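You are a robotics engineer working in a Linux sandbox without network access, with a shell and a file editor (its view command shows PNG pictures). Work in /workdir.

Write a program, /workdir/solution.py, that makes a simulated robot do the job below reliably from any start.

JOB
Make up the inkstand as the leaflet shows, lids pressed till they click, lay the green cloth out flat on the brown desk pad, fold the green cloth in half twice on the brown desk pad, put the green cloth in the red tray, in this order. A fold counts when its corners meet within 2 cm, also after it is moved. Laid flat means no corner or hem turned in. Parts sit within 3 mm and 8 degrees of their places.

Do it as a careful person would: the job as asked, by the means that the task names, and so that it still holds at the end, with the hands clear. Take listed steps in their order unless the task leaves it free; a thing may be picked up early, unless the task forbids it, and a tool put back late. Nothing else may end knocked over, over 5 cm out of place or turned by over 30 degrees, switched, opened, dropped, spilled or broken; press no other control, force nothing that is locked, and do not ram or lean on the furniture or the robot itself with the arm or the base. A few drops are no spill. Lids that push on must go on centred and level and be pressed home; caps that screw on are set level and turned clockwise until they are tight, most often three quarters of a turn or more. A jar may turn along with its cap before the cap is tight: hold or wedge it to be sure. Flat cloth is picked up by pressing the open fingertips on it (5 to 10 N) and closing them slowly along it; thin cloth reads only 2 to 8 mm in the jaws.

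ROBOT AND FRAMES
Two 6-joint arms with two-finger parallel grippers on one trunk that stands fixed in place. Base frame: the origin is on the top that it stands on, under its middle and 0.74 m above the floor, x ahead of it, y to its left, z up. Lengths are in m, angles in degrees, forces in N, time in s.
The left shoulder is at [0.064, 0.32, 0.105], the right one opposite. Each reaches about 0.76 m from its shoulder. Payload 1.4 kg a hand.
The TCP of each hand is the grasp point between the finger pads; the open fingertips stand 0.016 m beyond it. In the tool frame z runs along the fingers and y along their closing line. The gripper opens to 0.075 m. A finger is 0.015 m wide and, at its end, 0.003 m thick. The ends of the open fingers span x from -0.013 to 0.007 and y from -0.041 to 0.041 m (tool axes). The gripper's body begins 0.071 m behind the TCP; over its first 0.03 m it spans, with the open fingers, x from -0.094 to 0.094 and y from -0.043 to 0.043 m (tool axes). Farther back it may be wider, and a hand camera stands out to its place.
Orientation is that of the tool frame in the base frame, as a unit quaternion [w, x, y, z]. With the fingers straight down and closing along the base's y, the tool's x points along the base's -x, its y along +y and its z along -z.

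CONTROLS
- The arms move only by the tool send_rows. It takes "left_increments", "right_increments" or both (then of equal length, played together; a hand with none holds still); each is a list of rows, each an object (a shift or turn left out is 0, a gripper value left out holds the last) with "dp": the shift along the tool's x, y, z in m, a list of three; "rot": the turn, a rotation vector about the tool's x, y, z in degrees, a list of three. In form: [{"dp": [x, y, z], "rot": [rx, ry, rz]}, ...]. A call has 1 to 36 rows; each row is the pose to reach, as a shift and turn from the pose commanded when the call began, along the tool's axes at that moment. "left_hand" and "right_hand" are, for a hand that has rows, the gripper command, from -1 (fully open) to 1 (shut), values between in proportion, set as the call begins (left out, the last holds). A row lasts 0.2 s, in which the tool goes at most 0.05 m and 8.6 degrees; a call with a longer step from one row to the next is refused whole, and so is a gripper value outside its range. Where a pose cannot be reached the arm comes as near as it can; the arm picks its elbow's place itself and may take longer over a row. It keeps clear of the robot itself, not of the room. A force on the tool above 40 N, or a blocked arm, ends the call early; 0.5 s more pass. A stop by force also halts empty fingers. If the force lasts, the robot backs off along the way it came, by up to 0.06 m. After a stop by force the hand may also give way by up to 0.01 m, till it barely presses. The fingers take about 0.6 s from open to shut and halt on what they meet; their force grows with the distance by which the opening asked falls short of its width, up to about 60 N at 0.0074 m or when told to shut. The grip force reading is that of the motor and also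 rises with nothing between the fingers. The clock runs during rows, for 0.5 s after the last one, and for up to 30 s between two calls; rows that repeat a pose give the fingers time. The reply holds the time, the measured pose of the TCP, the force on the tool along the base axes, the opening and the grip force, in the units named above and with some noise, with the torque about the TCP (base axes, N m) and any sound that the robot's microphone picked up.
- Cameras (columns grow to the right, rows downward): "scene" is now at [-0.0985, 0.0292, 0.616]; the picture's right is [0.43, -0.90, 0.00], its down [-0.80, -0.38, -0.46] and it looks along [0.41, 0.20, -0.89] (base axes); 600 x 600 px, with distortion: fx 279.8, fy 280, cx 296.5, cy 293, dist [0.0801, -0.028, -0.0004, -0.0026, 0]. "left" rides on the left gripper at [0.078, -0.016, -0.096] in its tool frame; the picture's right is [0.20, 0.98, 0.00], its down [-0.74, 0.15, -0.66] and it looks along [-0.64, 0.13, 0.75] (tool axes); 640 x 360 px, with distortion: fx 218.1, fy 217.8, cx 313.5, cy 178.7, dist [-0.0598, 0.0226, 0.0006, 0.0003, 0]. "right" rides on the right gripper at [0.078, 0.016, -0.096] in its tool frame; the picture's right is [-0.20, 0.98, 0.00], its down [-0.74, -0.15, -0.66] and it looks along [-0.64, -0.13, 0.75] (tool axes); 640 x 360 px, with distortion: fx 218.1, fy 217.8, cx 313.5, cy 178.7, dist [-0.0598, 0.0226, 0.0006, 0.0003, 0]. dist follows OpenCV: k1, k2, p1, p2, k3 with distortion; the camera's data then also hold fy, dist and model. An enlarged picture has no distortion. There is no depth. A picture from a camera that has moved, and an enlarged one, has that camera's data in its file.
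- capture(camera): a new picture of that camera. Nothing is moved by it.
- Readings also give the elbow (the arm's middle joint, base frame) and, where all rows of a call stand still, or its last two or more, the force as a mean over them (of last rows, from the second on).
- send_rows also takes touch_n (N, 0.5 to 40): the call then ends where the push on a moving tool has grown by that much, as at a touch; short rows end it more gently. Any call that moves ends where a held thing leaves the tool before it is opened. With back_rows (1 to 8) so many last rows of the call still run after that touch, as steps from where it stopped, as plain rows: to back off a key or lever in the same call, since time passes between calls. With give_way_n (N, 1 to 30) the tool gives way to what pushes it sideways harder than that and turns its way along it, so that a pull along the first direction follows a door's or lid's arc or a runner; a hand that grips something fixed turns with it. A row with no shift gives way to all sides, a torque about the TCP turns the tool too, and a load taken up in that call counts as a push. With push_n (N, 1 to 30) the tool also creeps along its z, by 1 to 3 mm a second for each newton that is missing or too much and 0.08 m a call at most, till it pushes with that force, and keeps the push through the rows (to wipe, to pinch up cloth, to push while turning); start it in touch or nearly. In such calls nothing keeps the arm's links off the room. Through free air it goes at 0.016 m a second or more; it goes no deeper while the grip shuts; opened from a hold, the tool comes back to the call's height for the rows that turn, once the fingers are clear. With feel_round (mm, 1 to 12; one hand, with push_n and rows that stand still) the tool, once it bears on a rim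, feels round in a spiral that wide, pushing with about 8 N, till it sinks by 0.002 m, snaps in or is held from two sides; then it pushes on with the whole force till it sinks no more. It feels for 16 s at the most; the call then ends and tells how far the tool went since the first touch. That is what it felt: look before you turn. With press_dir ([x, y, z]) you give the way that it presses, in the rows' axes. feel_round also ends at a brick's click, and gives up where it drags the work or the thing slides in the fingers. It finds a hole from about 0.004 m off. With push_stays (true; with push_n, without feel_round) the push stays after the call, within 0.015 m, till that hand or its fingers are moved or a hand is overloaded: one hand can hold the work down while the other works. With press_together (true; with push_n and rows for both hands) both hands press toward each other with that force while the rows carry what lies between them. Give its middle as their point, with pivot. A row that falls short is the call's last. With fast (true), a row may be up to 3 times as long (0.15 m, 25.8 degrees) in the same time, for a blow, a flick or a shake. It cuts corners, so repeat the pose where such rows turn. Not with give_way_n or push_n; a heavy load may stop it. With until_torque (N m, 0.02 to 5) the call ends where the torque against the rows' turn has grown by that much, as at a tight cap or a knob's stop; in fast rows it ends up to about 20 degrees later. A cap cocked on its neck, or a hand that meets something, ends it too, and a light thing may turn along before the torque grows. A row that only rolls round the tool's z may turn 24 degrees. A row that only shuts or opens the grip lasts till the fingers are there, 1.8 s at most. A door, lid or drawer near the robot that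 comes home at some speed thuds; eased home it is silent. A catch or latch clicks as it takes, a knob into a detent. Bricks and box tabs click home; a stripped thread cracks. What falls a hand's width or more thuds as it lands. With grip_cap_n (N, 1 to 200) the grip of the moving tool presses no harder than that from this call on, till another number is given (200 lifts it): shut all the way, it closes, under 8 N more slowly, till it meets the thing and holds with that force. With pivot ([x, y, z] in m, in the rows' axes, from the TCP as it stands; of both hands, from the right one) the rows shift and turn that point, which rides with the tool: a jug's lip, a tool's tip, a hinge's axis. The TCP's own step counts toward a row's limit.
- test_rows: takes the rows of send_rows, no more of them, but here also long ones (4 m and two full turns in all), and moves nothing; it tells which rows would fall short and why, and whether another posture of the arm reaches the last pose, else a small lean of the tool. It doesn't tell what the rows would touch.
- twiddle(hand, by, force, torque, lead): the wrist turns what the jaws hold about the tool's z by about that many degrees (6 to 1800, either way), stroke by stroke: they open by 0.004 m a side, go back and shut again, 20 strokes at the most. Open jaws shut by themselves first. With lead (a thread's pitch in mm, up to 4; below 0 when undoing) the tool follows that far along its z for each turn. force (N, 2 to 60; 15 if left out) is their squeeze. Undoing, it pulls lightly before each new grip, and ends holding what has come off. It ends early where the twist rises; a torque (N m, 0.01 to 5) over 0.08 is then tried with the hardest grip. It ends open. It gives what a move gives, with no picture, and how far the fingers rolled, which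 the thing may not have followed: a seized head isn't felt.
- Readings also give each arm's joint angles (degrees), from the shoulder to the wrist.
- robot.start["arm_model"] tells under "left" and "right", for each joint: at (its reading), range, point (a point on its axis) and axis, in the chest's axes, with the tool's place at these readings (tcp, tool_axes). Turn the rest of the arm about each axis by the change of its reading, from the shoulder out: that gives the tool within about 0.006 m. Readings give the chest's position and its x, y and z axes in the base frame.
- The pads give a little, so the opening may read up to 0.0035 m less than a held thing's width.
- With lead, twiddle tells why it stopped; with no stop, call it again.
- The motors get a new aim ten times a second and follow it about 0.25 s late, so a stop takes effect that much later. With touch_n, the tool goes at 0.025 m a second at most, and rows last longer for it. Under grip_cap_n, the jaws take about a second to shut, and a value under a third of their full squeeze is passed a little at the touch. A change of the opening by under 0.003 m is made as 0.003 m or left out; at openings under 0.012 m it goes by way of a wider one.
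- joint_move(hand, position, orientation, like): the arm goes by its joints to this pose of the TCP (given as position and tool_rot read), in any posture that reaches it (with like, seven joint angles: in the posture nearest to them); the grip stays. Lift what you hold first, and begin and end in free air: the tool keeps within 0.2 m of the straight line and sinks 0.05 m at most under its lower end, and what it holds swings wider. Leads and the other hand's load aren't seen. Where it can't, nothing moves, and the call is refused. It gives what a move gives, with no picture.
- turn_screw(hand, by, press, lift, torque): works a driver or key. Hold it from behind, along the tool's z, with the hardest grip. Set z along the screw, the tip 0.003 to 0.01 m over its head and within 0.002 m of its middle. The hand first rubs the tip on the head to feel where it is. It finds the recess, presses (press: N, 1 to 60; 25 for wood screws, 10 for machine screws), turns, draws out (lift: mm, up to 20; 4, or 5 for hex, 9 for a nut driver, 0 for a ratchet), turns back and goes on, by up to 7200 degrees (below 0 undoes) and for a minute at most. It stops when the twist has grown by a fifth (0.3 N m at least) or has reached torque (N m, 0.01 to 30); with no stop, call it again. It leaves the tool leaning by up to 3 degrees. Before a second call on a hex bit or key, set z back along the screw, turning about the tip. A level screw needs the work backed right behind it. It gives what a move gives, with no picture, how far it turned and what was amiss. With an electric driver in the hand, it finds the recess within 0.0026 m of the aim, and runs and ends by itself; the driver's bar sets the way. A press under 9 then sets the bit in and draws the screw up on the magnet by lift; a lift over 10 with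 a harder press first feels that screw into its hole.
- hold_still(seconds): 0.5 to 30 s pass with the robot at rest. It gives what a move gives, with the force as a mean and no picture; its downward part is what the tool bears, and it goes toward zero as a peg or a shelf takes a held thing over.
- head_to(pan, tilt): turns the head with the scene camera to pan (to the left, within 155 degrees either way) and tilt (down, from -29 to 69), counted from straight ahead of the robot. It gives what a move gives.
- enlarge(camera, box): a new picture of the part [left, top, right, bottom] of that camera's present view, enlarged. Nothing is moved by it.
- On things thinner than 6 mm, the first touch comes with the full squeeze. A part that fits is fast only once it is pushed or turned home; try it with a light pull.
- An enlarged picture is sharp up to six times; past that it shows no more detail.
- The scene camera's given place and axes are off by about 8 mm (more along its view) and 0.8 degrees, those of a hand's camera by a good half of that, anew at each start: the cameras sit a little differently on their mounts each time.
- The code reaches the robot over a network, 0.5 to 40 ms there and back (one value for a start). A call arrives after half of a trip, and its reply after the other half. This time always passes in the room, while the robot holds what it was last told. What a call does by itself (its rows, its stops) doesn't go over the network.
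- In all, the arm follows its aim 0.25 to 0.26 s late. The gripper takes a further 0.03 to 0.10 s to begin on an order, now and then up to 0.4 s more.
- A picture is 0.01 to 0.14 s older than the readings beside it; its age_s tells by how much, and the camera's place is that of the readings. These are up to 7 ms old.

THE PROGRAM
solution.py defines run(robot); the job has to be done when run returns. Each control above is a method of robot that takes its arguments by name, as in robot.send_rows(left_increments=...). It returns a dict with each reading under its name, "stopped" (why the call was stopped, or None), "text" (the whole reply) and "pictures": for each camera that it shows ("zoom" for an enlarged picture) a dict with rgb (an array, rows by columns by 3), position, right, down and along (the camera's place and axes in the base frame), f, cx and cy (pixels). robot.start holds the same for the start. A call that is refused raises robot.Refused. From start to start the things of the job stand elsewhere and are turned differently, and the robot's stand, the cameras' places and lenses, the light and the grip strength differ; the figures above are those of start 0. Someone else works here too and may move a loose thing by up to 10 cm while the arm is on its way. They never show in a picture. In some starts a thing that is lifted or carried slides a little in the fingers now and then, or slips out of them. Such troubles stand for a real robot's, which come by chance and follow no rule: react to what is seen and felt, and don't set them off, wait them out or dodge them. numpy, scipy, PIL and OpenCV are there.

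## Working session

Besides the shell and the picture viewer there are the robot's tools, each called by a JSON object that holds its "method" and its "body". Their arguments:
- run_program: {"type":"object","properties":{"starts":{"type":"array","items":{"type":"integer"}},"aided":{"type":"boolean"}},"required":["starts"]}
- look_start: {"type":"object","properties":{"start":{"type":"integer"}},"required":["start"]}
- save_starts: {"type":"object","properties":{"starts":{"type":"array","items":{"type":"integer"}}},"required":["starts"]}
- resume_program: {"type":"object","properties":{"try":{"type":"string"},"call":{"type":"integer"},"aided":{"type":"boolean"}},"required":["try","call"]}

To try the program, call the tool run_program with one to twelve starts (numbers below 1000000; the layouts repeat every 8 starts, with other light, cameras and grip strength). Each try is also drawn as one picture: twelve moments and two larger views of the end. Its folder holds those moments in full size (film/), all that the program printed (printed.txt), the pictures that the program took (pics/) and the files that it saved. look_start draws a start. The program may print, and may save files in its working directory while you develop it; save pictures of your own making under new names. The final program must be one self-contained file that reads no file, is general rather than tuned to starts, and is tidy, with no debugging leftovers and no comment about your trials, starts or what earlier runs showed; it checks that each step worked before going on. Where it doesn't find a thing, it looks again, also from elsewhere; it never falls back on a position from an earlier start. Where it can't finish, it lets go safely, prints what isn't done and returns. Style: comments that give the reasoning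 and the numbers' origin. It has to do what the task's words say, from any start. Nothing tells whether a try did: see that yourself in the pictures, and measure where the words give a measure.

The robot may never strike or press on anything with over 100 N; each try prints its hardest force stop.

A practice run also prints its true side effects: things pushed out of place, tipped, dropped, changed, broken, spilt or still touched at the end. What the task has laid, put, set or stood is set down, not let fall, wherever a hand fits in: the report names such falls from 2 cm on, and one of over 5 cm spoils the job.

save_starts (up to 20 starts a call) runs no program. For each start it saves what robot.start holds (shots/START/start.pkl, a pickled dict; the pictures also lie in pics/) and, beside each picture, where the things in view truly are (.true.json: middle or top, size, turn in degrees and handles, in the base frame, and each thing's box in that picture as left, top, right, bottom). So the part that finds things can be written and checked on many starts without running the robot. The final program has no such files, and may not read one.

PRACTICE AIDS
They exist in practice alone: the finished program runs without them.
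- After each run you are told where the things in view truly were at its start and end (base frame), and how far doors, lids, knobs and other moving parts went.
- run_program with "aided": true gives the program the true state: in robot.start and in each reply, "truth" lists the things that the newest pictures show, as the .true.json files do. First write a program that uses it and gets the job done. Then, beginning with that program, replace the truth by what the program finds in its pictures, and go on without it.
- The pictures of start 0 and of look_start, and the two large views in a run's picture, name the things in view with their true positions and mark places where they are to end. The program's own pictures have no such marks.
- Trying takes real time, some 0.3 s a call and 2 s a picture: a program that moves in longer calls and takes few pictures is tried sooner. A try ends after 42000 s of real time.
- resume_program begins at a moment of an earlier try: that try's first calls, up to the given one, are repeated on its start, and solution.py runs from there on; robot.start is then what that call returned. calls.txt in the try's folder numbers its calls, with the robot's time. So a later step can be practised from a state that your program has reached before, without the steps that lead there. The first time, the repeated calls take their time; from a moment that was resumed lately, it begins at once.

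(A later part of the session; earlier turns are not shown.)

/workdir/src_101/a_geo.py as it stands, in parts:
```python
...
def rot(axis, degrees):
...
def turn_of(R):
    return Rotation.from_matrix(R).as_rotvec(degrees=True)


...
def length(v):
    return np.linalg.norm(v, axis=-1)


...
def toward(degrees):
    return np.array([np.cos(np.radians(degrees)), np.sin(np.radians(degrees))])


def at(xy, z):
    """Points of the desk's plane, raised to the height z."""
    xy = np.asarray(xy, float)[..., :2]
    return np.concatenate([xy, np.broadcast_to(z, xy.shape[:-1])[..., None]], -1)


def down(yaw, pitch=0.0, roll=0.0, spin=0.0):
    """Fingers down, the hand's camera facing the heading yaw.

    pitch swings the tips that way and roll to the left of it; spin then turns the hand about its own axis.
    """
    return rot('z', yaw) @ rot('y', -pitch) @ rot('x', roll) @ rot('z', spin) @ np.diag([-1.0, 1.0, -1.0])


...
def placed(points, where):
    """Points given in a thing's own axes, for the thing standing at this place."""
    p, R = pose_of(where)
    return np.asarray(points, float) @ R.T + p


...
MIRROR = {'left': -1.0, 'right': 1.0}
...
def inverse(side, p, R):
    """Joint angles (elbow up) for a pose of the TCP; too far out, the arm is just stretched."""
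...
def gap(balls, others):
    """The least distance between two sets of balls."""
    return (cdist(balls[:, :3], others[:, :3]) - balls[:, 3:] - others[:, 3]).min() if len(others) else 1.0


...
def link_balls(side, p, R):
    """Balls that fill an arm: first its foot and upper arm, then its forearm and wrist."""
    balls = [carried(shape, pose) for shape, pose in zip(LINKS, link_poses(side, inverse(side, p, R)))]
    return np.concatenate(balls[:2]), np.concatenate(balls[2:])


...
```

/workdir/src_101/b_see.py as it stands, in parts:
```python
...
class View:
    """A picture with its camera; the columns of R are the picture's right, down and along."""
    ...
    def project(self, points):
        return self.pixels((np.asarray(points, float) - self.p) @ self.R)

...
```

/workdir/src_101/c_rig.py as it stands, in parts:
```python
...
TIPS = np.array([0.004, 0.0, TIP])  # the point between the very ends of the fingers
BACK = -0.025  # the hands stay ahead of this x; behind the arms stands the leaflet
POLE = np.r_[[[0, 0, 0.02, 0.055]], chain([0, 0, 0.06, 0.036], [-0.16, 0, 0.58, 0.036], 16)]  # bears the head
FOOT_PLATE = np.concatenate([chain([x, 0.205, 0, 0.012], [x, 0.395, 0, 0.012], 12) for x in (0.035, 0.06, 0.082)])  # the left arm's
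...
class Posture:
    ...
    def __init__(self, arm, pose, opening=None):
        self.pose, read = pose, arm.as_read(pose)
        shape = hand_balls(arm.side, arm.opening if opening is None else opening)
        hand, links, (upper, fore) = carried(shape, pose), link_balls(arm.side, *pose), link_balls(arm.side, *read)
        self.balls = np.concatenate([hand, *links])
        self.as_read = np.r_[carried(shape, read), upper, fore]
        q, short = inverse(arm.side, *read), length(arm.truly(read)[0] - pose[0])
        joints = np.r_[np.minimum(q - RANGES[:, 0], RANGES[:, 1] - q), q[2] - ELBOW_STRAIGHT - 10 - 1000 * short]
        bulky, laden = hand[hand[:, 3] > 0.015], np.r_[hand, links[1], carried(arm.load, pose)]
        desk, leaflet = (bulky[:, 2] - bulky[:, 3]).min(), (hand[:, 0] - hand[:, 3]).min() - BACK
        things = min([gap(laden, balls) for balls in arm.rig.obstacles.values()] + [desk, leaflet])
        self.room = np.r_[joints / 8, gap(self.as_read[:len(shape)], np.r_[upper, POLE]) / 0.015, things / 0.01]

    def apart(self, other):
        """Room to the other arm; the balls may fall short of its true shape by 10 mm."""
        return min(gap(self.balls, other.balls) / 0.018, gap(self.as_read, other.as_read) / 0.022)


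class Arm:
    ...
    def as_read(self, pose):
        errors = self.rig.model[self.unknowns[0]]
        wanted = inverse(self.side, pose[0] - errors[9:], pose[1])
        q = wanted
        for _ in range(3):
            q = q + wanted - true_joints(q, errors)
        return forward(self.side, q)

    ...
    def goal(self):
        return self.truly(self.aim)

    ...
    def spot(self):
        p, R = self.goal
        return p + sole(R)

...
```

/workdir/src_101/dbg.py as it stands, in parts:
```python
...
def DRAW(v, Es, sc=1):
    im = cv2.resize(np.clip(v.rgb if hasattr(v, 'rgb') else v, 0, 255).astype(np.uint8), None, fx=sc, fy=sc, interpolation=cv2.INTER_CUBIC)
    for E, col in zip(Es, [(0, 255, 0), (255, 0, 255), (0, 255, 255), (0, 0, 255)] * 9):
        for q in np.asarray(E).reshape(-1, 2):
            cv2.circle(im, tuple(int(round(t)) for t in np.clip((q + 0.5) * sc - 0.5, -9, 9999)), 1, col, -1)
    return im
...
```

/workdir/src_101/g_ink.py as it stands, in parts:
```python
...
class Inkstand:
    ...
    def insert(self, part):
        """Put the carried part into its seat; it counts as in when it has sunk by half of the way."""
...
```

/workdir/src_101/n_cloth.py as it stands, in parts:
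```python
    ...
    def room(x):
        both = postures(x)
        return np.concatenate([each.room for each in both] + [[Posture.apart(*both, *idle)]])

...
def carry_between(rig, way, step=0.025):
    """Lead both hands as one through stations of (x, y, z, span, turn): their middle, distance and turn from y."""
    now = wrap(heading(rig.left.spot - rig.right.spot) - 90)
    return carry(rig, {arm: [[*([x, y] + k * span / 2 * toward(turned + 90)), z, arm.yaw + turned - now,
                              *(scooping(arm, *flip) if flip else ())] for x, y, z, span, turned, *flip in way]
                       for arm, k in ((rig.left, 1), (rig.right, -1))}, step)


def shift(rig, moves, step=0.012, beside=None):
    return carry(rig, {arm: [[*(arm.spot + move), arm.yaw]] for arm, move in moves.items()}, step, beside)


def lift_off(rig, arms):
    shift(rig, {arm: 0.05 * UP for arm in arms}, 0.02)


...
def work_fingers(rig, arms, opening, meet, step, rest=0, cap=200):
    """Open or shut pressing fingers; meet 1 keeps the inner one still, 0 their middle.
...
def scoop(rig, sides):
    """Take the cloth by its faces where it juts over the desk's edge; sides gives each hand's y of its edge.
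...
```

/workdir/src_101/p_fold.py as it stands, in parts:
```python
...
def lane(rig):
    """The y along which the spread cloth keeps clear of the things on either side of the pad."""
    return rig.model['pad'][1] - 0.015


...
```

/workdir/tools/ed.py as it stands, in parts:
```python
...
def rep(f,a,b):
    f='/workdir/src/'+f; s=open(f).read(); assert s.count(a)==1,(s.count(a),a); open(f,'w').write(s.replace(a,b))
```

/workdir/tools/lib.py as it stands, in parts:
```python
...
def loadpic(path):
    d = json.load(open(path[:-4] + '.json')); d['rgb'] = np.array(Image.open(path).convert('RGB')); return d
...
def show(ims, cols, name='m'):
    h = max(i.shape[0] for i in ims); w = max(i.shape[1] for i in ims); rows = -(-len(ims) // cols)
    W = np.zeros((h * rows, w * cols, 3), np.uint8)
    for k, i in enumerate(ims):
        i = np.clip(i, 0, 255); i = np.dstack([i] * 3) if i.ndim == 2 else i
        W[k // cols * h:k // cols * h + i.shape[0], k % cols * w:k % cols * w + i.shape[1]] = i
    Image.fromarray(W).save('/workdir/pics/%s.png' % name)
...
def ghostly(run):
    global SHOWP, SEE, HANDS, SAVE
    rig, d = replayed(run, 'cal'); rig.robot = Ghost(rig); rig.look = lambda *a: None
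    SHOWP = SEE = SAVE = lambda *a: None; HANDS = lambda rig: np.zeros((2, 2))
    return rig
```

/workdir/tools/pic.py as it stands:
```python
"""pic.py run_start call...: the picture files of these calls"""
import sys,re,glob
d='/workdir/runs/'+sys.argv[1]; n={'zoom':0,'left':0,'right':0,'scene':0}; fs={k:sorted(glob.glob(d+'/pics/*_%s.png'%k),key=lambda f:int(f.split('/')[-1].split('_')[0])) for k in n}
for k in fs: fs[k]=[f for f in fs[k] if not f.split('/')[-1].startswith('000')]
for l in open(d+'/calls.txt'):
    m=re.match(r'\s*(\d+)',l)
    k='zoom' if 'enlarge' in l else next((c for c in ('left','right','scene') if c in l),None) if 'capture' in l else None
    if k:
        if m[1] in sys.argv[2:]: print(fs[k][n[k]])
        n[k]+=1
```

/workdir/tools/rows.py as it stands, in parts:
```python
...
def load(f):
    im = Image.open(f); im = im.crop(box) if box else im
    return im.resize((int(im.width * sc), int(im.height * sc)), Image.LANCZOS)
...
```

```bash
cd /workdir && ls runs/101_start69 | head -30; ls runs/101_start69/film; sed -n 600,625p runs/101_start69/calls.txt | cut -c1-260; grep -c leant runs/101_start*/calls.txt; grep -h "leant" runs/*/log.txt | cut -c1-140
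```

```text
calls.txt
d001_pad.jpg
d002_learn.jpg
d003_learn.jpg
d004_learn.jpg
d005_learn.jpg
d006_learn.jpg
d007_learn.jpg
d008_learn.jpg
d009_learn.jpg
d010_learn.jpg
d011_learn.jpg
d012_learn.jpg
d013_base.jpg
d014_base.jpg
d015_base.jpg
d016_learn.jpg
d017_learn.jpg
d018_learn.jpg
d019_learn.jpg
d020_p.jpg
d021_p.jpg
d022_q.jpg
d023_p.jpg
d024_q.jpg
d025_p.jpg
d026_q.jpg
d027_p.jpg
d028_q.jpg
d029_p.jpg
00_0s.png
01_129s.png
02_424s.png
03_599s.png
04_881s.png
05_1024s.png
06_1084s.png
07_1328s.png
08_1588s.png
09_1689s.png
10_1846s.png
11_1902s.png
600 1067.0 s send_rows
601 1067.9 s send_rows
602 1068.9 s send_rows
603 1069.8 s send_rows
604 1069.9 s enlarge
605 1069.9 s enlarge
606 1070.0 s capture
607 1070.2 s enlarge
608 1074.8 s send_rows
609 1074.9 s capture
610 1075.1 s enlarge
611 1080.1 s send_rows
612 1080.2 s capture
613 1080.4 s enlarge
614 1083.8 s send_rows
615 1083.9 s capture
616 1084.8 s send_rows
617 1086.8 s send_rows
618 1088.0 s send_rows
619 1089.3 s send_rows
620 1090.5 s send_rows
621 1096.3 s send_rows
622 1097.6 s send_rows
623 1098.7 s send_rows
624 1104.2 s send_rows
625 1104.2 s capture
runs/101_start55/calls.txt:0
runs/101_start60/calls.txt:0
runs/101_start62/calls.txt:0
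runs/101_start63/calls.txt:0
runs/101_start64/calls.txt:0
runs/101_start65/calls.txt:0
runs/101_start66/calls.txt:0
runs/101_start67/calls.txt:0
runs/101_start68/calls.txt:0
runs/101_start69/calls.txt:0
runs/101_start70/calls.txt:0
runs/101_start71/calls.txt:0
[96 151s]    >> send_rows ['right hand out of reach, approached as far as the arm can: row 2 (row 2: joint 3, 4 at its end (1 is at the shou
[82 123s]    >> send_rows ['left hand out of reach, approached as far as the arm can: row 18 (row 18: the arm would meet the other arm; shor
[96 140s]    >> send_rows ['right hand out of reach, approached as far as the arm can: row 5 (row 5: the arm would meet the other arm; short
[97 141s]    >> send_rows ['the left upper arm leant on something, up to 16 N']
[98 146s]    >> send_rows ['the left upper arm leant on something, up to 16 N']
[104 156s]    >> send_rows ['right hand out of reach, approached as far as the arm can: row 5 (row 5: the arm would meet the other arm; shor
[105 157s]    >> send_rows ['the left upper arm leant on something, up to 17 N']
[106 162s]    >> send_rows ['the left upper arm leant on something, up to 16 N']
[112 172s]    >> send_rows ['right hand out of reach, approached as far as the arm can: row 5 (row 5: the arm would meet the other arm; shor
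[113 173s]    >> send_rows ['the left upper arm leant on something, up to 17 N']
[114 178s]    >> send_rows ['the left upper arm leant on something, up to 16 N']
[113 172s]    >> send_rows ['left hand out of reach, approached as far as the arm can: row 1 (row 1: the arm would meet the other arm; short
[114 173s]    >> send_rows ['left hand out of reach, approached as far as the arm can: row 1 (row 1: the arm would meet the other arm; short
[117 176s]    >> send_rows ['the left forearm leant on something, up to 6 N']
[168 282s]    >> send_rows ['left hand out of reach, approached as far as the arm can: row 6 (row 6: the arm would meet the other arm; short
[169 284s]    >> send_rows ['the right forearm leant on something, up to 7 N']
[170 288s]    >> send_rows ['the right forearm leant on something, up to 6 N']
[206 340s]    >> send_rows ['the right forearm leant on something, up to 11 N']
[258 430s]    >> send_rows ['right hand out of reach, approached as far as the arm can: row 2 (row 2: the arm would meet the other arm; shor
[265 456s]    >> send_rows ['the left wrist leant on something, up to 30 N']
[267 457s]    >> send_rows ['the left wrist leant on something, up to 26 N']
[268 459s]    >> send_rows ['the left wrist leant on something, up to 6 N']
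[1219 2121s]    >> send_rows ['the left upper arm leant on something, up to 6 N']
[517 876s]    >> send_rows ['the left upper arm leant on something, up to 6 N']
[831 1444s]    >> send_rows ['the left upper arm leant on something, up to 10 N']
[832 1450s]    >> send_rows ['the left upper arm leant on something, up to 4 N']
[804 1465s]    >> send_rows ['the left forearm leant on something, up to 5 N']
[522 904s]    >> send_rows ['the left upper arm leant on something, up to 6 N']
[618 1088s]    >> send_rows ['the left upper arm leant on something, up to 18 N', 'stopped in row 3 (left hand): the arm was blocked; the co
```

```bash
cd /workdir && python3 tools/pic.py 101_start69 615 613; ls runs/101_start69/pics | wc -l; python3 -c "
from PIL import Image
im=Image.open('runs/101_start69/film/06_1084s.png'); print(im.size)"; grep -n "leant" runs/1*/log.txt runs/09*/log.txt | cut -c1-160
```

```text
/workdir/runs/101_start69/pics/662_zoom.png
368
(640, 400)
runs/101_start69/log.txt:219:[618 1088s]    >> send_rows ['the left upper arm leant on something, up to 18 N', 'stopped in row 3 (left hand): the arm was blocke
runs/095_start45/log.txt:199:[522 904s]    >> send_rows ['the left upper arm leant on something, up to 6 N']
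```

View /workdir/runs/101_start69/film/06_1084s.png

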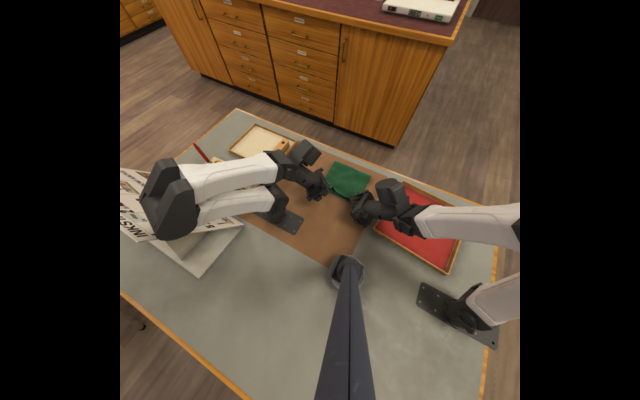

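```bash
cd /workdir && python3 - <<'E'
import json,glob
for s in range(8):
    for f in sorted(glob.glob('shots/%d/pics/*.true.json'%s)):
        d=json.load(open(f)); T=d if isinstance(d,list) else d.get('things')
        for t in T:
            if 'leaf' in t['name']: print(s,f[-20:],{k:v for k,v in t.items()})
        if s==0: print([t['name'] for t in T])
E
```

```text
0 s/000_left.true.json {'name': 'inkstand leaflet', 'centre': [-0.139, 0.569, 0.133], 'size': [0.42, 0.193, 0.265], 'yaw': 78.0, 'tilt': 0, 'foot_top_z': [0.0, 0.265], 'box': [386, -6, 547, 40]}
['inkstand base', 'inkwell', 'pen socket', 'desk pen', 'inkwell', 'pen socket', 'desk pen', 'sand shaker', 'inkwell lid', 'inkwell lid', 'green cloth', 'brown desk pad', 'red tray inside', 'inkstand leaflet', 'red tray', 'inkstand parts tray']
0 /000_right.true.json {'name': 'inkstand leaflet', 'centre': [-0.139, 0.569, 0.133], 'size': [0.42, 0.193, 0.265], 'yaw': 78.0, 'tilt': 0, 'foot_top_z': [0.0, 0.265]}
['inkstand base', 'inkwell', 'pen socket', 'desk pen', 'inkwell', 'pen socket', 'desk pen', 'sand shaker', 'inkwell lid', 'inkwell lid', 'green cloth', 'brown desk pad', 'red tray inside', 'inkstand leaflet', 'red tray', 'inkstand parts tray']
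0 /000_scene.true.json {'name': 'inkstand leaflet', 'centre': [-0.139, 0.569, 0.133], 'size': [0.42, 0.193, 0.265], 'yaw': 78.0, 'tilt': 0, 'foot_top_z': [0.0, 0.265], 'box': [-24, 248, 162, 447]}
['inkstand base', 'inkwell', 'pen socket', 'desk pen', 'inkwell', 'pen socket', 'desk pen', 'sand shaker', 'inkwell lid', 'inkwell lid', 'green cloth', 'brown desk pad', 'red tray inside', 'inkstand leaflet', 'red tray', 'inkstand parts tray']
1 s/000_left.true.json {'name': 'inkstand leaflet', 'centre': [-0.153, 0.447, 0.133], 'size': [0.42, 0.193, 0.265], 'yaw': 82.0, 'tilt': 0, 'foot_top_z': [0.0, 0.265]}
1 /000_right.true.json {'name': 'inkstand leaflet', 'centre': [-0.153, 0.447, 0.133], 'size': [0.42, 0.193, 0.265], 'yaw': 82.0, 'tilt': 0, 'foot_top_z': [0.0, 0.265]}
1 /000_scene.true.json {'name': 'inkstand leaflet', 'centre': [-0.153, 0.447, 0.133], 'size': [0.42, 0.193, 0.265], 'yaw': 82.0, 'tilt': 0, 'foot_top_z': [0.0, 0.265], 'box': [-20, 315, 210, 530]}
2 s/000_left.true.json {'name': 'inkstand leaflet', 'centre': [-0.145, 0.495, 0.133], 'size': [0.42, 0.193, 0.265], 'yaw': 89.0, 'tilt': 0, 'foot_top_z': [0.0, 0.265]}
2 /000_right.true.json {'name': 'inkstand leaflet', 'centre': [-0.145, 0.495, 0.133], 'size': [0.42, 0.193, 0.265], 'yaw': 89.0, 'tilt': 0, 'foot_top_z': [0.0, 0.265]}
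2 /000_scene.true.json {'name': 'inkstand leaflet', 'centre': [-0.145, 0.495, 0.133], 'size': [0.42, 0.193, 0.265], 'yaw': 89.0, 'tilt': 0, 'foot_top_z': [0.0, 0.265], 'box': [-24, 281, 195, 459]}
3 s/000_left.true.json {'name': 'inkstand leaflet', 'centre': [-0.14, 0.514, 0.133], 'size': [0.42, 0.193, 0.265], 'yaw': 88.0, 'tilt': 0, 'foot_top_z': [0.0, 0.265]}
3 /000_right.true.json {'name': 'inkstand leaflet', 'centre': [-0.14, 0.514, 0.133], 'size': [0.42, 0.193, 0.265], 'yaw': 88.0, 'tilt': 0, 'foot_top_z': [0.0, 0.265]}
3 /000_scene.true.json {'name': 'inkstand leaflet', 'centre': [-0.14, 0.514, 0.133], 'size': [0.42, 0.193, 0.265], 'yaw': 88.0, 'tilt': 0, 'foot_top_z': [0.0, 0.265], 'box': [-30, 286, 201, 466]}
4 s/000_left.true.json {'name': 'inkstand leaflet', 'centre': [-0.144, 0.504, 0.133], 'size': [0.42, 0.193, 0.265], 'yaw': 88.0, 'tilt': 0, 'foot_top_z': [0.0, 0.265]}
4 /000_right.true.json {'name': 'inkstand leaflet', 'centre': [-0.144, 0.504, 0.133], 'size': [0.42, 0.193, 0.265], 'yaw': 88.0, 'tilt': 0, 'foot_top_z': [0.0, 0.265]}
4 /000_scene.true.json {'name': 'inkstand leaflet', 'centre': [-0.144, 0.504, 0.133], 'size': [0.42, 0.193, 0.265], 'yaw': 88.0, 'tilt': 0, 'foot_top_z': [0.0, 0.265], 'box': [-37, 271, 204, 426]}
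5 s/000_left.true.json {'name': 'inkstand leaflet', 'centre': [-0.114, 0.584, 0.133], 'size': [0.42, 0.193, 0.265], 'yaw': 88.0, 'tilt': 0, 'foot_top_z': [0.0, 0.265]}
5 /000_right.true.json {'name': 'inkstand leaflet', 'centre': [-0.114, 0.584, 0.133], 'size': [0.42, 0.193, 0.265], 'yaw': 88.0, 'tilt': 0, 'foot_top_z': [0.0, 0.265]}
5 /000_scene.true.json {'name': 'inkstand leaflet', 'centre': [-0.114, 0.584, 0.133], 'size': [0.42, 0.193, 0.265], 'yaw': 88.0, 'tilt': 0, 'foot_top_z': [0.0, 0.265], 'box': [-24, 246, 170, 403]}
6 s/000_left.true.json {'name': 'inkstand leaflet', 'centre': [-0.158, 0.525, 0.133], 'size': [0.42, 0.193, 0.265], 'yaw': 80.0, 'tilt': 0, 'foot_top_z': [0.0, 0.265]}
6 /000_right.true.json {'name': 'inkstand leaflet', 'centre': [-0.158, 0.525, 0.133], 'size': [0.42, 0.193, 0.265], 'yaw': 80.0, 'tilt': 0, 'foot_top_z': [0.0, 0.265]}
6 /000_scene.true.json {'name': 'inkstand leaflet', 'centre': [-0.158, 0.525, 0.133], 'size': [0.42, 0.193, 0.265], 'yaw': 80.0, 'tilt': 0, 'foot_top_z': [0.0, 0.265], 'box': [-37, 314, 174, 511]}
7 s/000_left.true.json {'name': 'inkstand leaflet', 'centre': [-0.151, 0.446, 0.133], 'size': [0.42, 0.193, 0.265], 'yaw': 94.0, 'tilt': 0, 'foot_top_z': [0.0, 0.265]}
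7 /000_right.true.json {'name': 'inkstand leaflet', 'centre': [-0.151, 0.446, 0.133], 'size': [0.42, 0.193, 0.265], 'yaw': 94.0, 'tilt': 0, 'foot_top_z': [0.0, 0.265]}
7 /000_scene.true.json {'name': 'inkstand leaflet', 'centre': [-0.151, 0.446, 0.133], 'size': [0.42, 0.193, 0.265], 'yaw': 94.0, 'tilt': 0, 'foot_top_z': [0.0, 0.265], 'box': [-21, 303, 215, 481]}
```

```bash
cd /workdir && grep -A1 "upper arm leant" runs/*/log.txt | grep POSES | cut -c1-200; cat > /tmp/t.py <<'E'
exec(open('/workdir/tools/lib.py').read())
import re
L={0:(-0.139,0.569,78),1:(-0.153,0.447,82),2:(-0.145,0.495,89),3:(-0.14,0.514,88),4:(-0.144,0.504,88),5:(-0.114,0.584,88),6:(-0.158,0.525,80),7:(-0.151,0.446,94)}
ims=[]
for s in (1,5,7):
    v=View(loadpic('/workdir/shots/%d/pics/000_scene.png'%s))
    B=np.array([[x,y,z] for x in(-.21,.21) for y in(-.0965,.0965) for z in (0,.265)])
    P=placed(B,L[s]); 
    pts=np.concatenate([np.linspace(P[i],P[j],30) for i in range(8) for j in range(8) if (B[i]!=B[j]).sum()==1])
    ims.append(DRAW(v,[v.project(pts)],2)[400:1150,:560])
show(ims,3)
E
python3 /tmp/t.py
```

```text
runs/078_start25/log.txt-[1219 2121s]    POSES [[0.228, 0.2312, 0.0786], [0.341, 0.837, 0.423, 0.074], 0.02, [0.2404, 0.065, 0.0947], [-0.444, 0.896, -0.026, -0.015], 0.0192]
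runs/078_start29/log.txt-[517 876s]    POSES [[0.2494, 0.2107, 0.0824], [0.357, 0.852, 0.375, 0.079], 0.0194, [0.2453, 0.0388, 0.0839], [-0.42, 0.905, -0.065, 0.006], 0.0201]
runs/088_start37/log.txt-[831 1444s]    POSES [[0.2484, 0.2066, 0.0848], [0.36, 0.851, 0.375, 0.07], 0.0194, [0.2465, 0.0352, 0.0808], [-0.416, 0.908, -0.056, 0.005], 0.0198]
runs/088_start37/log.txt-[832 1450s]    POSES [[0.2484, 0.2066, 0.0848], [0.36, 0.851, 0.375, 0.07], 0.0194, [0.3612, -0.2411, 0.1807], [0.107, -0.101, 0.989, -0.008], 0.0198]
runs/095_start45/log.txt-[522 904s]    POSES [[0.2593, 0.213, 0.082], [0.36, 0.844, 0.389, 0.084], 0.02, [0.2583, 0.0407, 0.0823], [-0.42, 0.905, -0.063, 0.003], 0.02]
runs/101_start69/log.txt-[618 1088s]    POSES [[0.2477, 0.2265, 0.049], [0.323, 0.849, 0.409, 0.083], 0.02, [0.2453, 0.0567, 0.0495], [-0.421, 0.905, -0.058, 0.004], 0.0198]
```

View /workdir/pics/m.png

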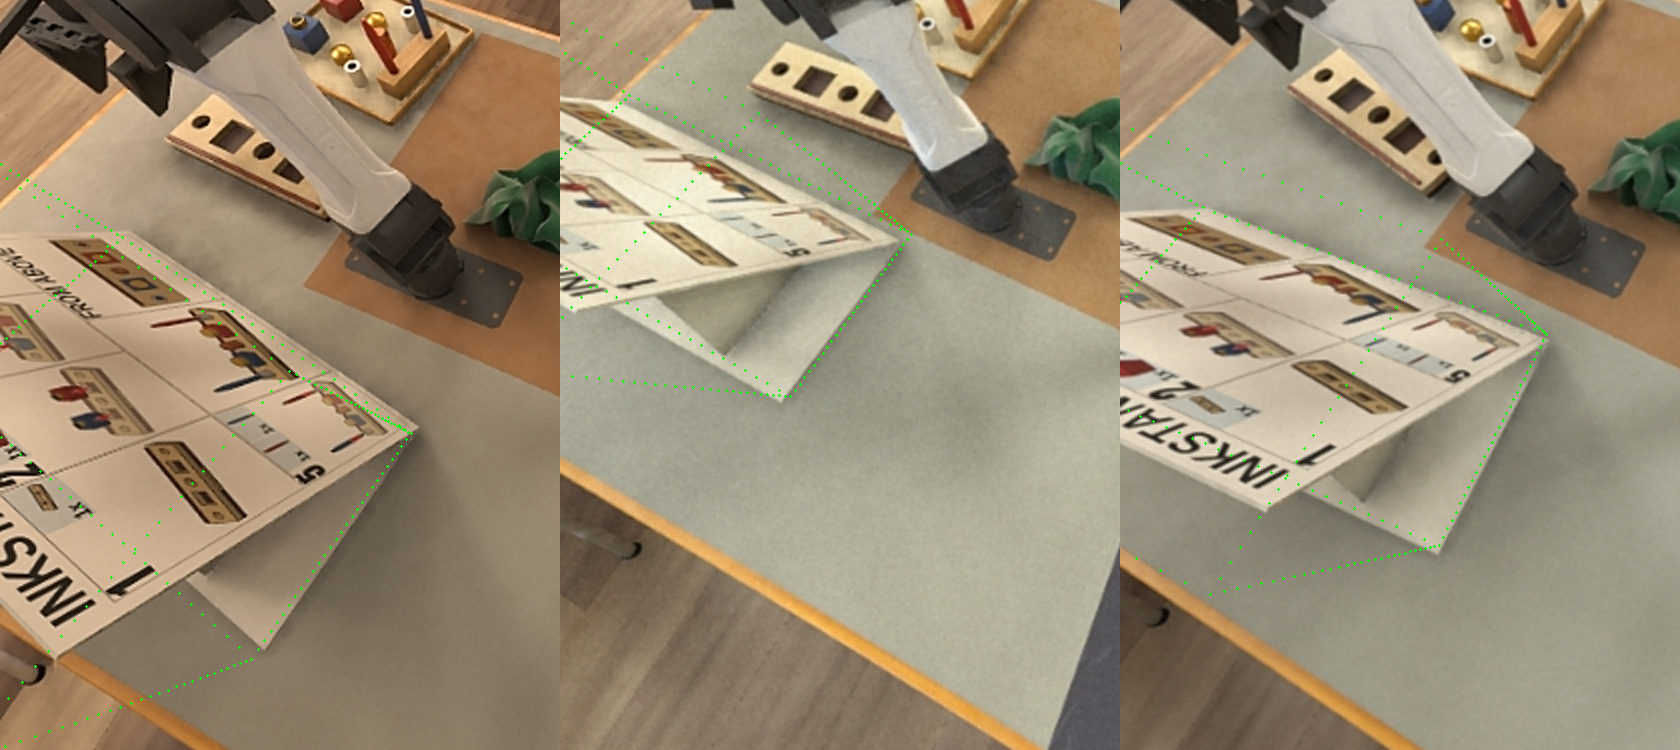

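```bash
cd /workdir && cat > /tmp/t.py <<'E'
exec(open('/workdir/tools/lib.py').read())
L={0:(-0.139,0.569,78),1:(-0.153,0.447,82),2:(-0.145,0.495,89),3:(-0.14,0.514,88),4:(-0.144,0.504,88),5:(-0.114,0.584,88),6:(-0.158,0.525,80),7:(-0.151,0.446,94)}
v=View(loadpic('/workdir/shots/7/pics/000_scene.png'))
for back in (0.13,0.14,0.15,0.16): print(back,(v.project(placed([-0.21,-0.0965+back,0.262],L[7]))*2-[0,400]+[1120,0]).round())
face=np.array([[x,-0.0965+0.149*t,0.005+0.258*t] for x in np.linspace(-.21,.21,85) for t in np.linspace(0,1,60)])
for s,p,q in [(25,[0.228, 0.2312, 0.0786], [0.341, 0.837, 0.423, 0.074]),(29,[0.2494, 0.2107, 0.0824], [0.357, 0.852, 0.375, 0.079]),(37,[0.2484, 0.2066, 0.0848], [0.36, 0.851, 0.375, 0.07]),(45,[0.2593, 0.213, 0.082], [0.36, 0.844, 0.389, 0.084]),(69,[0.2477, 0.2265, 0.049], [0.323, 0.849, 0.409, 0.083])]:
    R=Rotation.from_quat(np.roll(q,-1)).as_matrix(); B=np.concatenate(link_balls('left',np.array(p),R))
    F=np.c_[placed(face,L[s%8]),np.zeros(len(face))]
    d=cdist(B[:,:3],F[:,:3]).min(1)-B[:,3]; k=d.argmin()
    n=np.array([np.cos(np.radians(30)),0,0.5])
    print(s,inverse('left',np.array(p),R).round(),'gap %.3f'%d.min(),k,B[k].round(3),'plane gap %.3f'%((B[:,:3]-[BACK,0,0])@n-B[:,3]).min())
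E
python3 /tmp/t.py
```

```text
0.13 [1303.  455.]
0.14 [1290.  475.]
0.15 [1276.  496.]
0.16 [1262.  517.]
25 [  14.  -63.  156.   53.   67. -105.] gap -0.017 19 [-0.149  0.352  0.224  0.058] plane gap -0.054
29 [  17.  -56.  156.   44.   66. -107.] gap -0.023 19 [-0.131  0.36   0.251  0.058] plane gap -0.024
37 [  18.  -56.  155.   44.   66. -106.] gap -0.021 19 [-0.128  0.362  0.253  0.058] plane gap -0.021
45 [  16.  -54.  156.   41.   66. -106.] gap -0.013 19 [-0.126  0.353  0.26   0.058] plane gap -0.016
69 [  16.  -56.  161.   40.   70. -106.] gap -0.019 19 [-0.13   0.355  0.254  0.058] plane gap -0.022
```

```bash
cd /workdir && python3 - <<'E'
import sys; sys.path.insert(0,'tools')
from ed import *
rep('src/c_rig.py','''BACK = -0.025  # the hands stay ahead of this x; behind the arms stands the leaflet
''','''BACK = -0.025  # the hands stay ahead of this x; behind the left arm stands the leaflet
EASEL = rot('y', -30)[:, 0]  # the way it faces; it leans back so far that the elbow may reach over its foot
''')
rep('src/c_rig.py','''        things = min([gap(laden, balls) for balls in arm.rig.obstacles.values()] + [desk, leaflet])
        self.room = np.r_[joints / 8, gap(self.as_read[:len(shape)], np.r_[upper, POLE]) / 0.015, things / 0.01]
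''','''        things = min([gap(laden, balls) for balls in arm.rig.obstacles.values()] + [desk, leaflet])
        elbow = (links[0][-1, :3] - [BACK, 0, 0]) @ EASEL - links[0][-1, 3] if arm.side == 'left' else 1
        self.room = np.r_[joints / 8, gap(self.as_read[:len(shape)], np.r_[upper, POLE]) / 0.015, things / 0.01, elbow / 0.012]
''')
E
cat tools/ed.py; ls /tmp/*.py tools; cat tools/fold2.py
```

```text
def sub(f,a,b,new):
    f='/workdir/src/'+f; s=open(f).read(); i=s.index(a); j=s.index(b,i+1) if b else len(s); open(f,'w').write(s[:i]+new+s[j:])
def rep(f,a,b):
    f='/workdir/src/'+f; s=open(f).read(); assert s.count(a)==1,(s.count(a),a); open(f,'w').write(s.replace(a,b))
/tmp/an.py
/tmp/an2.py
/tmp/an3.py
/tmp/e1.py
/tmp/e2.py
/tmp/f2.py
/tmp/fit.py
/tmp/fit2.py
/tmp/g1.py
/tmp/g_ink_old.py
/tmp/gen.py
/tmp/heap.py
/tmp/l2.py
/tmp/t.py
/tmp/t1.py
/tmp/t10.py
/tmp/t11.py
/tmp/t2.py
/tmp/t20.py
/tmp/t21.py
/tmp/t22.py
/tmp/t23.py
/tmp/t24.py
/tmp/t25.py
/tmp/t3.py
/tmp/t30.py
/tmp/t31.py
/tmp/t32.py
/tmp/t4.py
/tmp/t5.py
/tmp/t6.py
/tmp/t7.py
/tmp/t8.py
/tmp/t9.py
/tmp/two.py
/tmp/v1.py
/tmp/v2.py

tools:
b.sh
ba.py
base_geo.py
basefits.pkl
c.py
common.py
corner.py
d.sh
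ds.py
dsl.py
ed.py
ends.py
flatset.py
fold1.py
fold2.py
folds.py
g.sh
grid.py
growth.py
kin0.py
l.sh
last.sh
layerset.py
lib.py
mont.py
pic.py
pinches.py
probe0.pkl
probe1.pkl
probe2.pkl
probe3.pkl
probe4.pkl
probe5.pkl
replay.py
rounds.py
rows.py
selffit.py
shape.py
stack.py
sum.sh
t.py
tips.py
truecam.py
import sys, re, glob, numpy as np, subprocess
f = lambda v: '(%3d,%3d,%2d)' % tuple(np.round(v[:3])) if len(v)>2 else '(%3d,%3d)' % tuple(np.round(v))
fs=[]
for d in sorted(glob.glob('/workdir/runs/%s*' % sys.argv[1])):
    for seg in open(d + '/log.txt').read().split('MARK turned')[1:]:
        if 'SPREAD fold2' not in seg.split('MARK')[0]: continue
        seg = seg.split('MARK')[0]; C = re.findall(r'CLOTH (.*?) (\[\[.*\]\])', seg)
        g = lambda t: np.array(eval([c for n, c in C if t in n][-1])) * 1000
        half, dn, end, held = g('half'), g('down'), g(' p '), g('held'); o = np.argsort(half[:, 2]); lo, hi = o[:2], o[2:]
        near = np.array(re.search(r'near \[(.*)\]', seg)[1].split(), float) * 1000; ld = re.search(r'lead (\S+) (\S+) \((\S+), (\S+)\)', seg)
        print(d[-2:], 'lead %2d span %3d beside %2d %2d' % tuple(1000 * float(v) for v in ld.groups()), 'held', f(held[hi].mean(0)), 'seen-true', f(near[:2] - half[lo].mean(0)[:2]), 'turn %.0f' % -np.degrees(np.arctan2(near[2] - near[0], near[3] - near[1])),
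              'low moved', f((end - half)[lo].mean(0)[:2]), 'top at down', f(dn[hi].mean(0) - half[lo].mean(0)), 'end', f(end[hi].mean(0) - half[lo].mean(0)), re.search(r'oblong (.*) skew', seg)[1])
        k = int([n for n, c in C if ' p ' in n][-1].split()[0]); fs += glob.glob(d + '/d%03d_*' % k)
from PIL import Image, ImageDraw
W = Image.new('RGB', (280 * 7, 280 * -(-len(fs) // 7)))
for k, n in enumerate(fs):
    W.paste(Image.open(n).crop((160, 0, 440, 280)), (k % 7 * 280, k // 7 * 280)); ImageDraw.Draw(W).text((k % 7 * 280, k // 7 * 280 + 265), n.split('start')[1])
W.save('/workdir/pics/m.png')Traceback (most recent call last):
  File "<stdin>", line 3, in <module>
  File "/workdir/tools/ed.py", line 4, in rep
    f='/workdir/src/'+f; s=open(f).read(); assert s.count(a)==1,(s.count(a),a); open(f,'w').write(s.replace(a,b))
                           ~~~~^^^
FileNotFoundError: [Errno 2] No such file or directory: '/workdir/src/src/c_rig.py'
```

```bash
cd /workdir && python3 - <<'E'
import sys; sys.path.insert(0,'tools')
from ed import *
rep('c_rig.py','''BACK = -0.025  # the hands stay ahead of this x; behind the arms stands the leaflet
''','''BACK = -0.025  # the hands stay ahead of this x; behind the left arm stands the leaflet
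EASEL = rot('y', -30)[:, 0]  # the way it faces; it leans back so far that the elbow may reach over its foot
''')
rep('c_rig.py','''        things = min([gap(laden, balls) for balls in arm.rig.obstacles.values()] + [desk, leaflet])
        self.room = np.r_[joints / 8, gap(self.as_read[:len(shape)], np.r_[upper, POLE]) / 0.015, things / 0.01]
''','''        things = min([gap(laden, balls) for balls in arm.rig.obstacles.values()] + [desk, leaflet])
        elbow = (links[0][-1, :3] - [BACK, 0, 0]) @ EASEL - links[0][-1, 3] if arm.side == 'left' else 1
        self.room = np.r_[joints / 8, gap(self.as_read[:len(shape)], np.r_[upper, POLE]) / 0.015, things / 0.01, elbow / 0.012]
''')
E
cat > /tmp/t.py <<'E'
exec(open('/workdir/tools/lib.py').read())
rig=ghostly('101_start69'); rig.brink=0.445
print(rig.model['pad'])
y=lane(rig)-0.075; span=0.11
def report(tag):
    P=rig.left.posture; print(tag, rig.left.spot.round(3), inverse('left',*rig.left.aim).round(), 'room', P.room[-3:].round(1), P.room[:7].min().round(1), 'lean', turn_of(rig.left.goal[1] @ down(rig.left.yaw,*rig.left.tilt).T).round(), turn_of(rig.right.goal[1] @ down(rig.right.yaw,*rig.right.tilt).T).round(), 'apart %.1f'%P.apart(rig.right.posture))
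rig.obstacles={}
scoop(rig,{rig.right:y-0.078,rig.left:y+0.078}); span=length(rig.left.spot-rig.right.spot); print(span)
carry_between(rig, [(rig.brink + 0.01, y, 0.05, span, 0, 0), (rig.brink + 0.04, y, 0.11, span, 0, 0.4)], step=0.012); report('out')
x=0.235
for out,z,flip in [(0.195, 0.08, 0.55), (0.14, 0.065, 0.7), (0.085, 0.05, 0.85),(0.04,0.025,1),(0.015,0.009,1)]:
    carry_between(rig, [(x + out, y, z, span, 0, flip)], step=0.012); report(out)
for arm in rig.arms: arm.inner = -np.sign(arm.goal[1][2, 1])
work_fingers(rig, rig.arms, 0.02, 1, 0.02, 1); report('open')
shift(rig, {arm: at(-MIRROR[arm.side] * 0.035 * toward(arm.yaw + 90), 0.003) for arm in rig.arms}); report('side')
lift_off(rig, rig.arms); report('up')
E
python3 /tmp/t.py; python3 tools/fold2.py 101
```

```text
[0.2026 0.2192 0.3873]
0.10600000146503298
out [0.485 0.182 0.11 ] [  3.  35.  66.  70.  44. -51.] room [12.1 12.1 28.4] 2.3 lean [-0. -0.  0.] [ 0. -0. -0.] apart 3.0
0.195 [0.43  0.182 0.08 ] [  5.  15. 100.  51.  45. -69.] room [13.3  8.1 24.1] 4.7 lean [-0. -0.  0.] [ 0. -0. -0.] apart 3.1
0.14 [0.375 0.182 0.065] [  7.  -2. 124.  40.  47. -87.] room [11.3  6.6 18.7] 3.8 lean [-0. -0.  0.] [ 0. -0. -0.] apart 3.1
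0.085 [0.32  0.182 0.05 ] [   9.  -20.  144.   32.   49. -105.] room [ 7.2  6.  12.1] 1.6 lean [ 0. -0.  0.] [ 0. -0. -0.] apart 3.6
0.04 [0.275 0.182 0.025] [  19.  -43.  164.   24.   61. -108.] room [2.1 5.7 3.5] 1.3 lean [2. 1. 8.] [ 0.  1. -2.] apart 4.2
0.015 [0.25  0.182 0.009] [  23.  -45.  165.   29.   63. -107.] room [1.4 4.5 3.1] 1.3 lean [5. 5. 6.] [ 0.  0. -1.] apart 4.3
open [0.256 0.177 0.015] [  24.  -43.  163.   28.   64. -106.] room [2.1 5.2 4. ] 1.5 lean [5. 5. 6.] [ 0.  0. -1.] apart 3.5
side [0.256 0.212 0.018] [  17.  -49.  162.   36.   66. -108.] room [1.5 6.1 1.4] 1.3 lean [ 8.  4. 12.] [ 0.  1. -1.] apart 6.2
up [0.256 0.212 0.068] [  18.  -49.  150.   49.   66. -108.] room [ 3.3 11.2  1.4] 1.3 lean [ 9.  5. 12.] [ 0.  1. -1.] apart 6.2
55 lead 14 span 106 beside 24 24 held (464, 58,24) seen-true ( -6,  2) turn 3 low moved ( -4, -3) top at down (  3, 10,27) end ( -8,  6, 6) off [ 5. -7.  4.  1.] blunt [5. 4. 2. 2.] ragged 4
60 lead 15 span 105 beside 25 24 held (456, 49,28) seen-true (  4,  7) turn 0 low moved (-12, -3) top at down ( 12,  6,31) end ( 10,  2,14) off [1. 6. 4. 7.] blunt [2. 3. 5. 2.] ragged 3
62 lead 13 span 104 beside 25 25 held (458, 50,26) seen-true (  3,  3) turn 1 low moved (  0,  0) top at down (  8,  9,30) end (  0,  2, 0) off [2. 5. 6. 4.] blunt [7. 1. 2. 3.] ragged 6
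63 lead 14 span 107 beside 24 24 held (460, 52,22) seen-true ( -2, 10) turn 2 low moved ( -3,  0) top at down (  8, 10,32) end (  0,  6, 8) off [5. 3. 6. 3.] blunt [5. 1. 3. 2.] ragged 5
64 lead  9 span 105 beside 24 24 held (458, 56,26) seen-true (-10, -2) turn 2 low moved ( -4, -7) top at down ( -2,  2,25) end ( -9,  1, 2) off [6. 1. 4. 6.] blunt [8. 4. 0. 1.] ragged 6
65 lead 13 span 105 beside 24 24 held (459, 54,22) seen-true (-12,  5) turn 0 low moved ( -2, -4) top at down (  3, 15,31) end ( -2, 11,11) off [ 8. 10.  3.  2.] blunt [10.  5.  4.  2.] ragged 8
66 lead 12 span 107 beside 25 23 held (454, 52,28) seen-true (  3,  1) turn 3 low moved ( -5,  0) top at down ( 12, 12,32) end (-12, -2,-3) off [ 3. 17.  2.  5.] blunt [4. 4. 2. 2.] ragged 3
68 lead 11 span 105 beside 25 24 held (462, 60,23) seen-true (  2, -4) turn 1 low moved (  0,  0) top at down (  0, 13,27) end ( -3,  4, 2) off [5. 8. 5. 2.] blunt [6. 4. 3. 2.] ragged 5
70 lead 14 span 104 beside 25 25 held (456, 55,28) seen-true ( -3,  5) turn -0 low moved (  0,  0) top at down (  8,  8,32) end (  3,  1, 6) off [-0.  4.  6.  4.] blunt [1. 2. 1. 5.] ragged 3
71 lead 13 span 103 beside 24 24 held (456, 58,25) seen-true ( -3, -1) turn 0 low moved ( -2,  0) top at down (  3,  8,32) end ( -2,  1, 1) off [ 0. 11.  7.  2.] blunt [2. 4. 2. 3.] ragged 2
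```

```bash
cd /workdir && python3 - <<'E'
import re,glob,numpy as np
from scipy.spatial.distance import cdist
for f in sorted(glob.glob('runs/08[8-9]*/log.txt')+glob.glob('runs/09*/log.txt')+glob.glob('runs/1*/log.txt')):
    t=open(f).read(); last=None
    for m in re.finditer(r'SPREAD (\w+) (\d+) (\[\[.*?\]\])',t):
        c=np.array(eval(m[3])); s='%2s h%2.0f'%(m[2],cdist(c[:,:2],c[:,:2]).max())
        if m[1]=='fold2': last=s
        else: print(f[5:16],'fold2',last,'end',s,m[3].replace(' ',''))
E
cat tools/corner.py | head -20
```

```text
088_start37 fold2 13 h 7 end 13 h 9 [[-1,0,-3],[4,2,7],[-1,0,-2],[-4,-1,-3]]
088_start39 fold2 11 h 8 end 11 h11 [[-5,0,-1],[0,5,-1],[1,-1,1],[5,-4,-1]]
088_start41 fold2  8 h 8 end  9 h 9 [[-1,0,0],[4,2,1],[0,2,0],[-3,-4,0]]
088_start42 fold2 23 h23 end 26 h26 [[2,1,0],[-1,0,0],[-14,-2,0],[12,1,-1]]
088_start43 fold2  7 h 6 end  6 h 7 [[-1,2,1],[2,3,-1],[-3,-2,0],[2,-2,0]]
088_start44 fold2  5 h 4 end  8 h 7 [[-1,-1,-2],[-2,-3,-2],[1,0,1],[2,3,2]]
095_start38 fold2 11 h10 end 21 h22 [[-5,-3,0],[5,11,1],[-5,-9,0],[6,1,0]]
095_start40 fold2 19 h10 end 15 h15 [[1,1,-2],[-7,-7,2],[3,2,1],[2,5,-2]]
095_start45 fold2  5 h 4 end  5 h 4 [[-2,-1,0],[2,0,0],[0,0,-1],[1,2,3]]
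095_start47 fold2 21 h17 end 24 h24 [[-1,-8,0],[-5,16,1],[1,-7,1],[5,-2,-1]]
096_start38 fold2 16 h11 end  9 h 6 [[-1,-2,-2],[3,1,-2],[-1,3,5],[-2,-2,-1]]
096_start47 fold2 10 h10 end 14 h14 [[5,5,1],[-2,-1,-1],[-5,-5,-1],[3,1,0]]
096_start54 fold2 10 h 9 end  5 h 5 [[-3,-1,-1],[0,2,2],[1,0,0],[2,-1,-1]]
096_start57 fold2 13 h14 end  8 h 8 [[2,2,0],[-3,-4,0],[-2,4,1],[4,-1,-1]]
096_start57 fold2 10 h 7 end  6 h 5 [[-2,2,2],[1,0,-3],[1,2,-1],[0,-3,1]]
096_start58 fold2 14 h13 end 10 h10 [[-6,-3,-1],[1,0,-1],[3,2,2],[3,2,-1]]
096_start58 fold2 14 h11 end 10 h 9 [[1,5,3],[1,2,-2],[0,-3,-1],[-2,-4,-1]]
096_start59 fold2 10 h 9 end 11 h10 [[-1,1,3],[-4,0,2],[0,-4,-2],[6,2,-3]]
096_start61 fold2 11 h11 end 14 h15 [[-2,-2,-1],[0,3,-1],[0,-8,-1],[1,7,1]]
101_start55 fold2 17 h16 end 23 h19 [[-3,3,-8],[1,-10,10],[2,9,1],[1,-3,-3]]
101_start62 fold2  5 h 4 end  6 h 4 [[3,1,2],[0,-2,1],[-1,-1,0],[-1,1,-2]]
101_start64 fold2 17 h12 end 14 h 8 [[-3,0,-9],[-2,1,4],[0,-3,4],[4,3,2]]
101_start66 fold2 10 h10 end  8 h 7 [[0,4,-1],[3,-1,2],[0,-3,0],[-4,1,-1]]
101_start68 fold2 12 h10 end  7 h 7 [[2,-3,0],[-2,-1,1],[2,1,1],[-2,3,-2]]
101_start70 fold2  9 h 6 end  6 h 4 [[1,-2,-3],[1,-1,-2],[0,2,1],[-1,0,2]]
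101_start71 fold2  7 h 7 end 14 h13 [[5,6,2],[-3,0,-1],[-4,-4,-1],[1,-1,-1]]
"""corner.py run idx from to ...: close-ups of one true corner over the spreading rounds"""
exec(open('/workdir/tools/lib.py').read())
ims=[]
for a in sys.argv[1:]:
    run,idx,rs=a.split(':'); d='/workdir/runs/'+run; log=open(d+'/log.txt').read()
    Z=sorted(glob.glob(d+'/pics/*_zoom.png'),key=lambda f:int(f.split('/')[-1].split('_')[0]))
    E=[int(re.match(r'\D*(\d+)',l)[1]) for l in open(d+'/calls.txt') if 'enlarge' in l]
    R=re.findall(r'\[(\d+) \d+s\] CLOTH \d+ p area (\S+) (\[\[.*\]\]) (\S+).*\n.*MARK (spread\d+)', log)
    rig,_=replayed(run,'ink')
    if ',' in idx: n,x,y=map(float,idx.split(',')); idx=length(np.array(eval(R[int(n)][2]))[:,:2]-[x,y]).argmin()
    print(run,'corner',idx)
    for n in map(int,rs.split(',')):
        v=rig.adopt(View(loadpic(Z[E.index(int(R[n][0]))]))); c=np.array(eval(R[n][2]))[int(idx)]
        plan=Plan(c[:2]-0.04,c[:2]+0.04,0.0004); im=plan.picture(v,c[2])[0][:200,:200]; im=(255*(im/255)**0.7*1.15).clip(0,255).astype(np.uint8)[::-1,::-1].copy()
        cv2.circle(im,(100,100),2,(255,0,255),-1); cv2.putText(im,'%s #%d z%.0f'%(run[-2:],n,c[2]*1000),(2,12),0,0.45,(255,255,255)); ims.append(im)
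show(ims,9)
```

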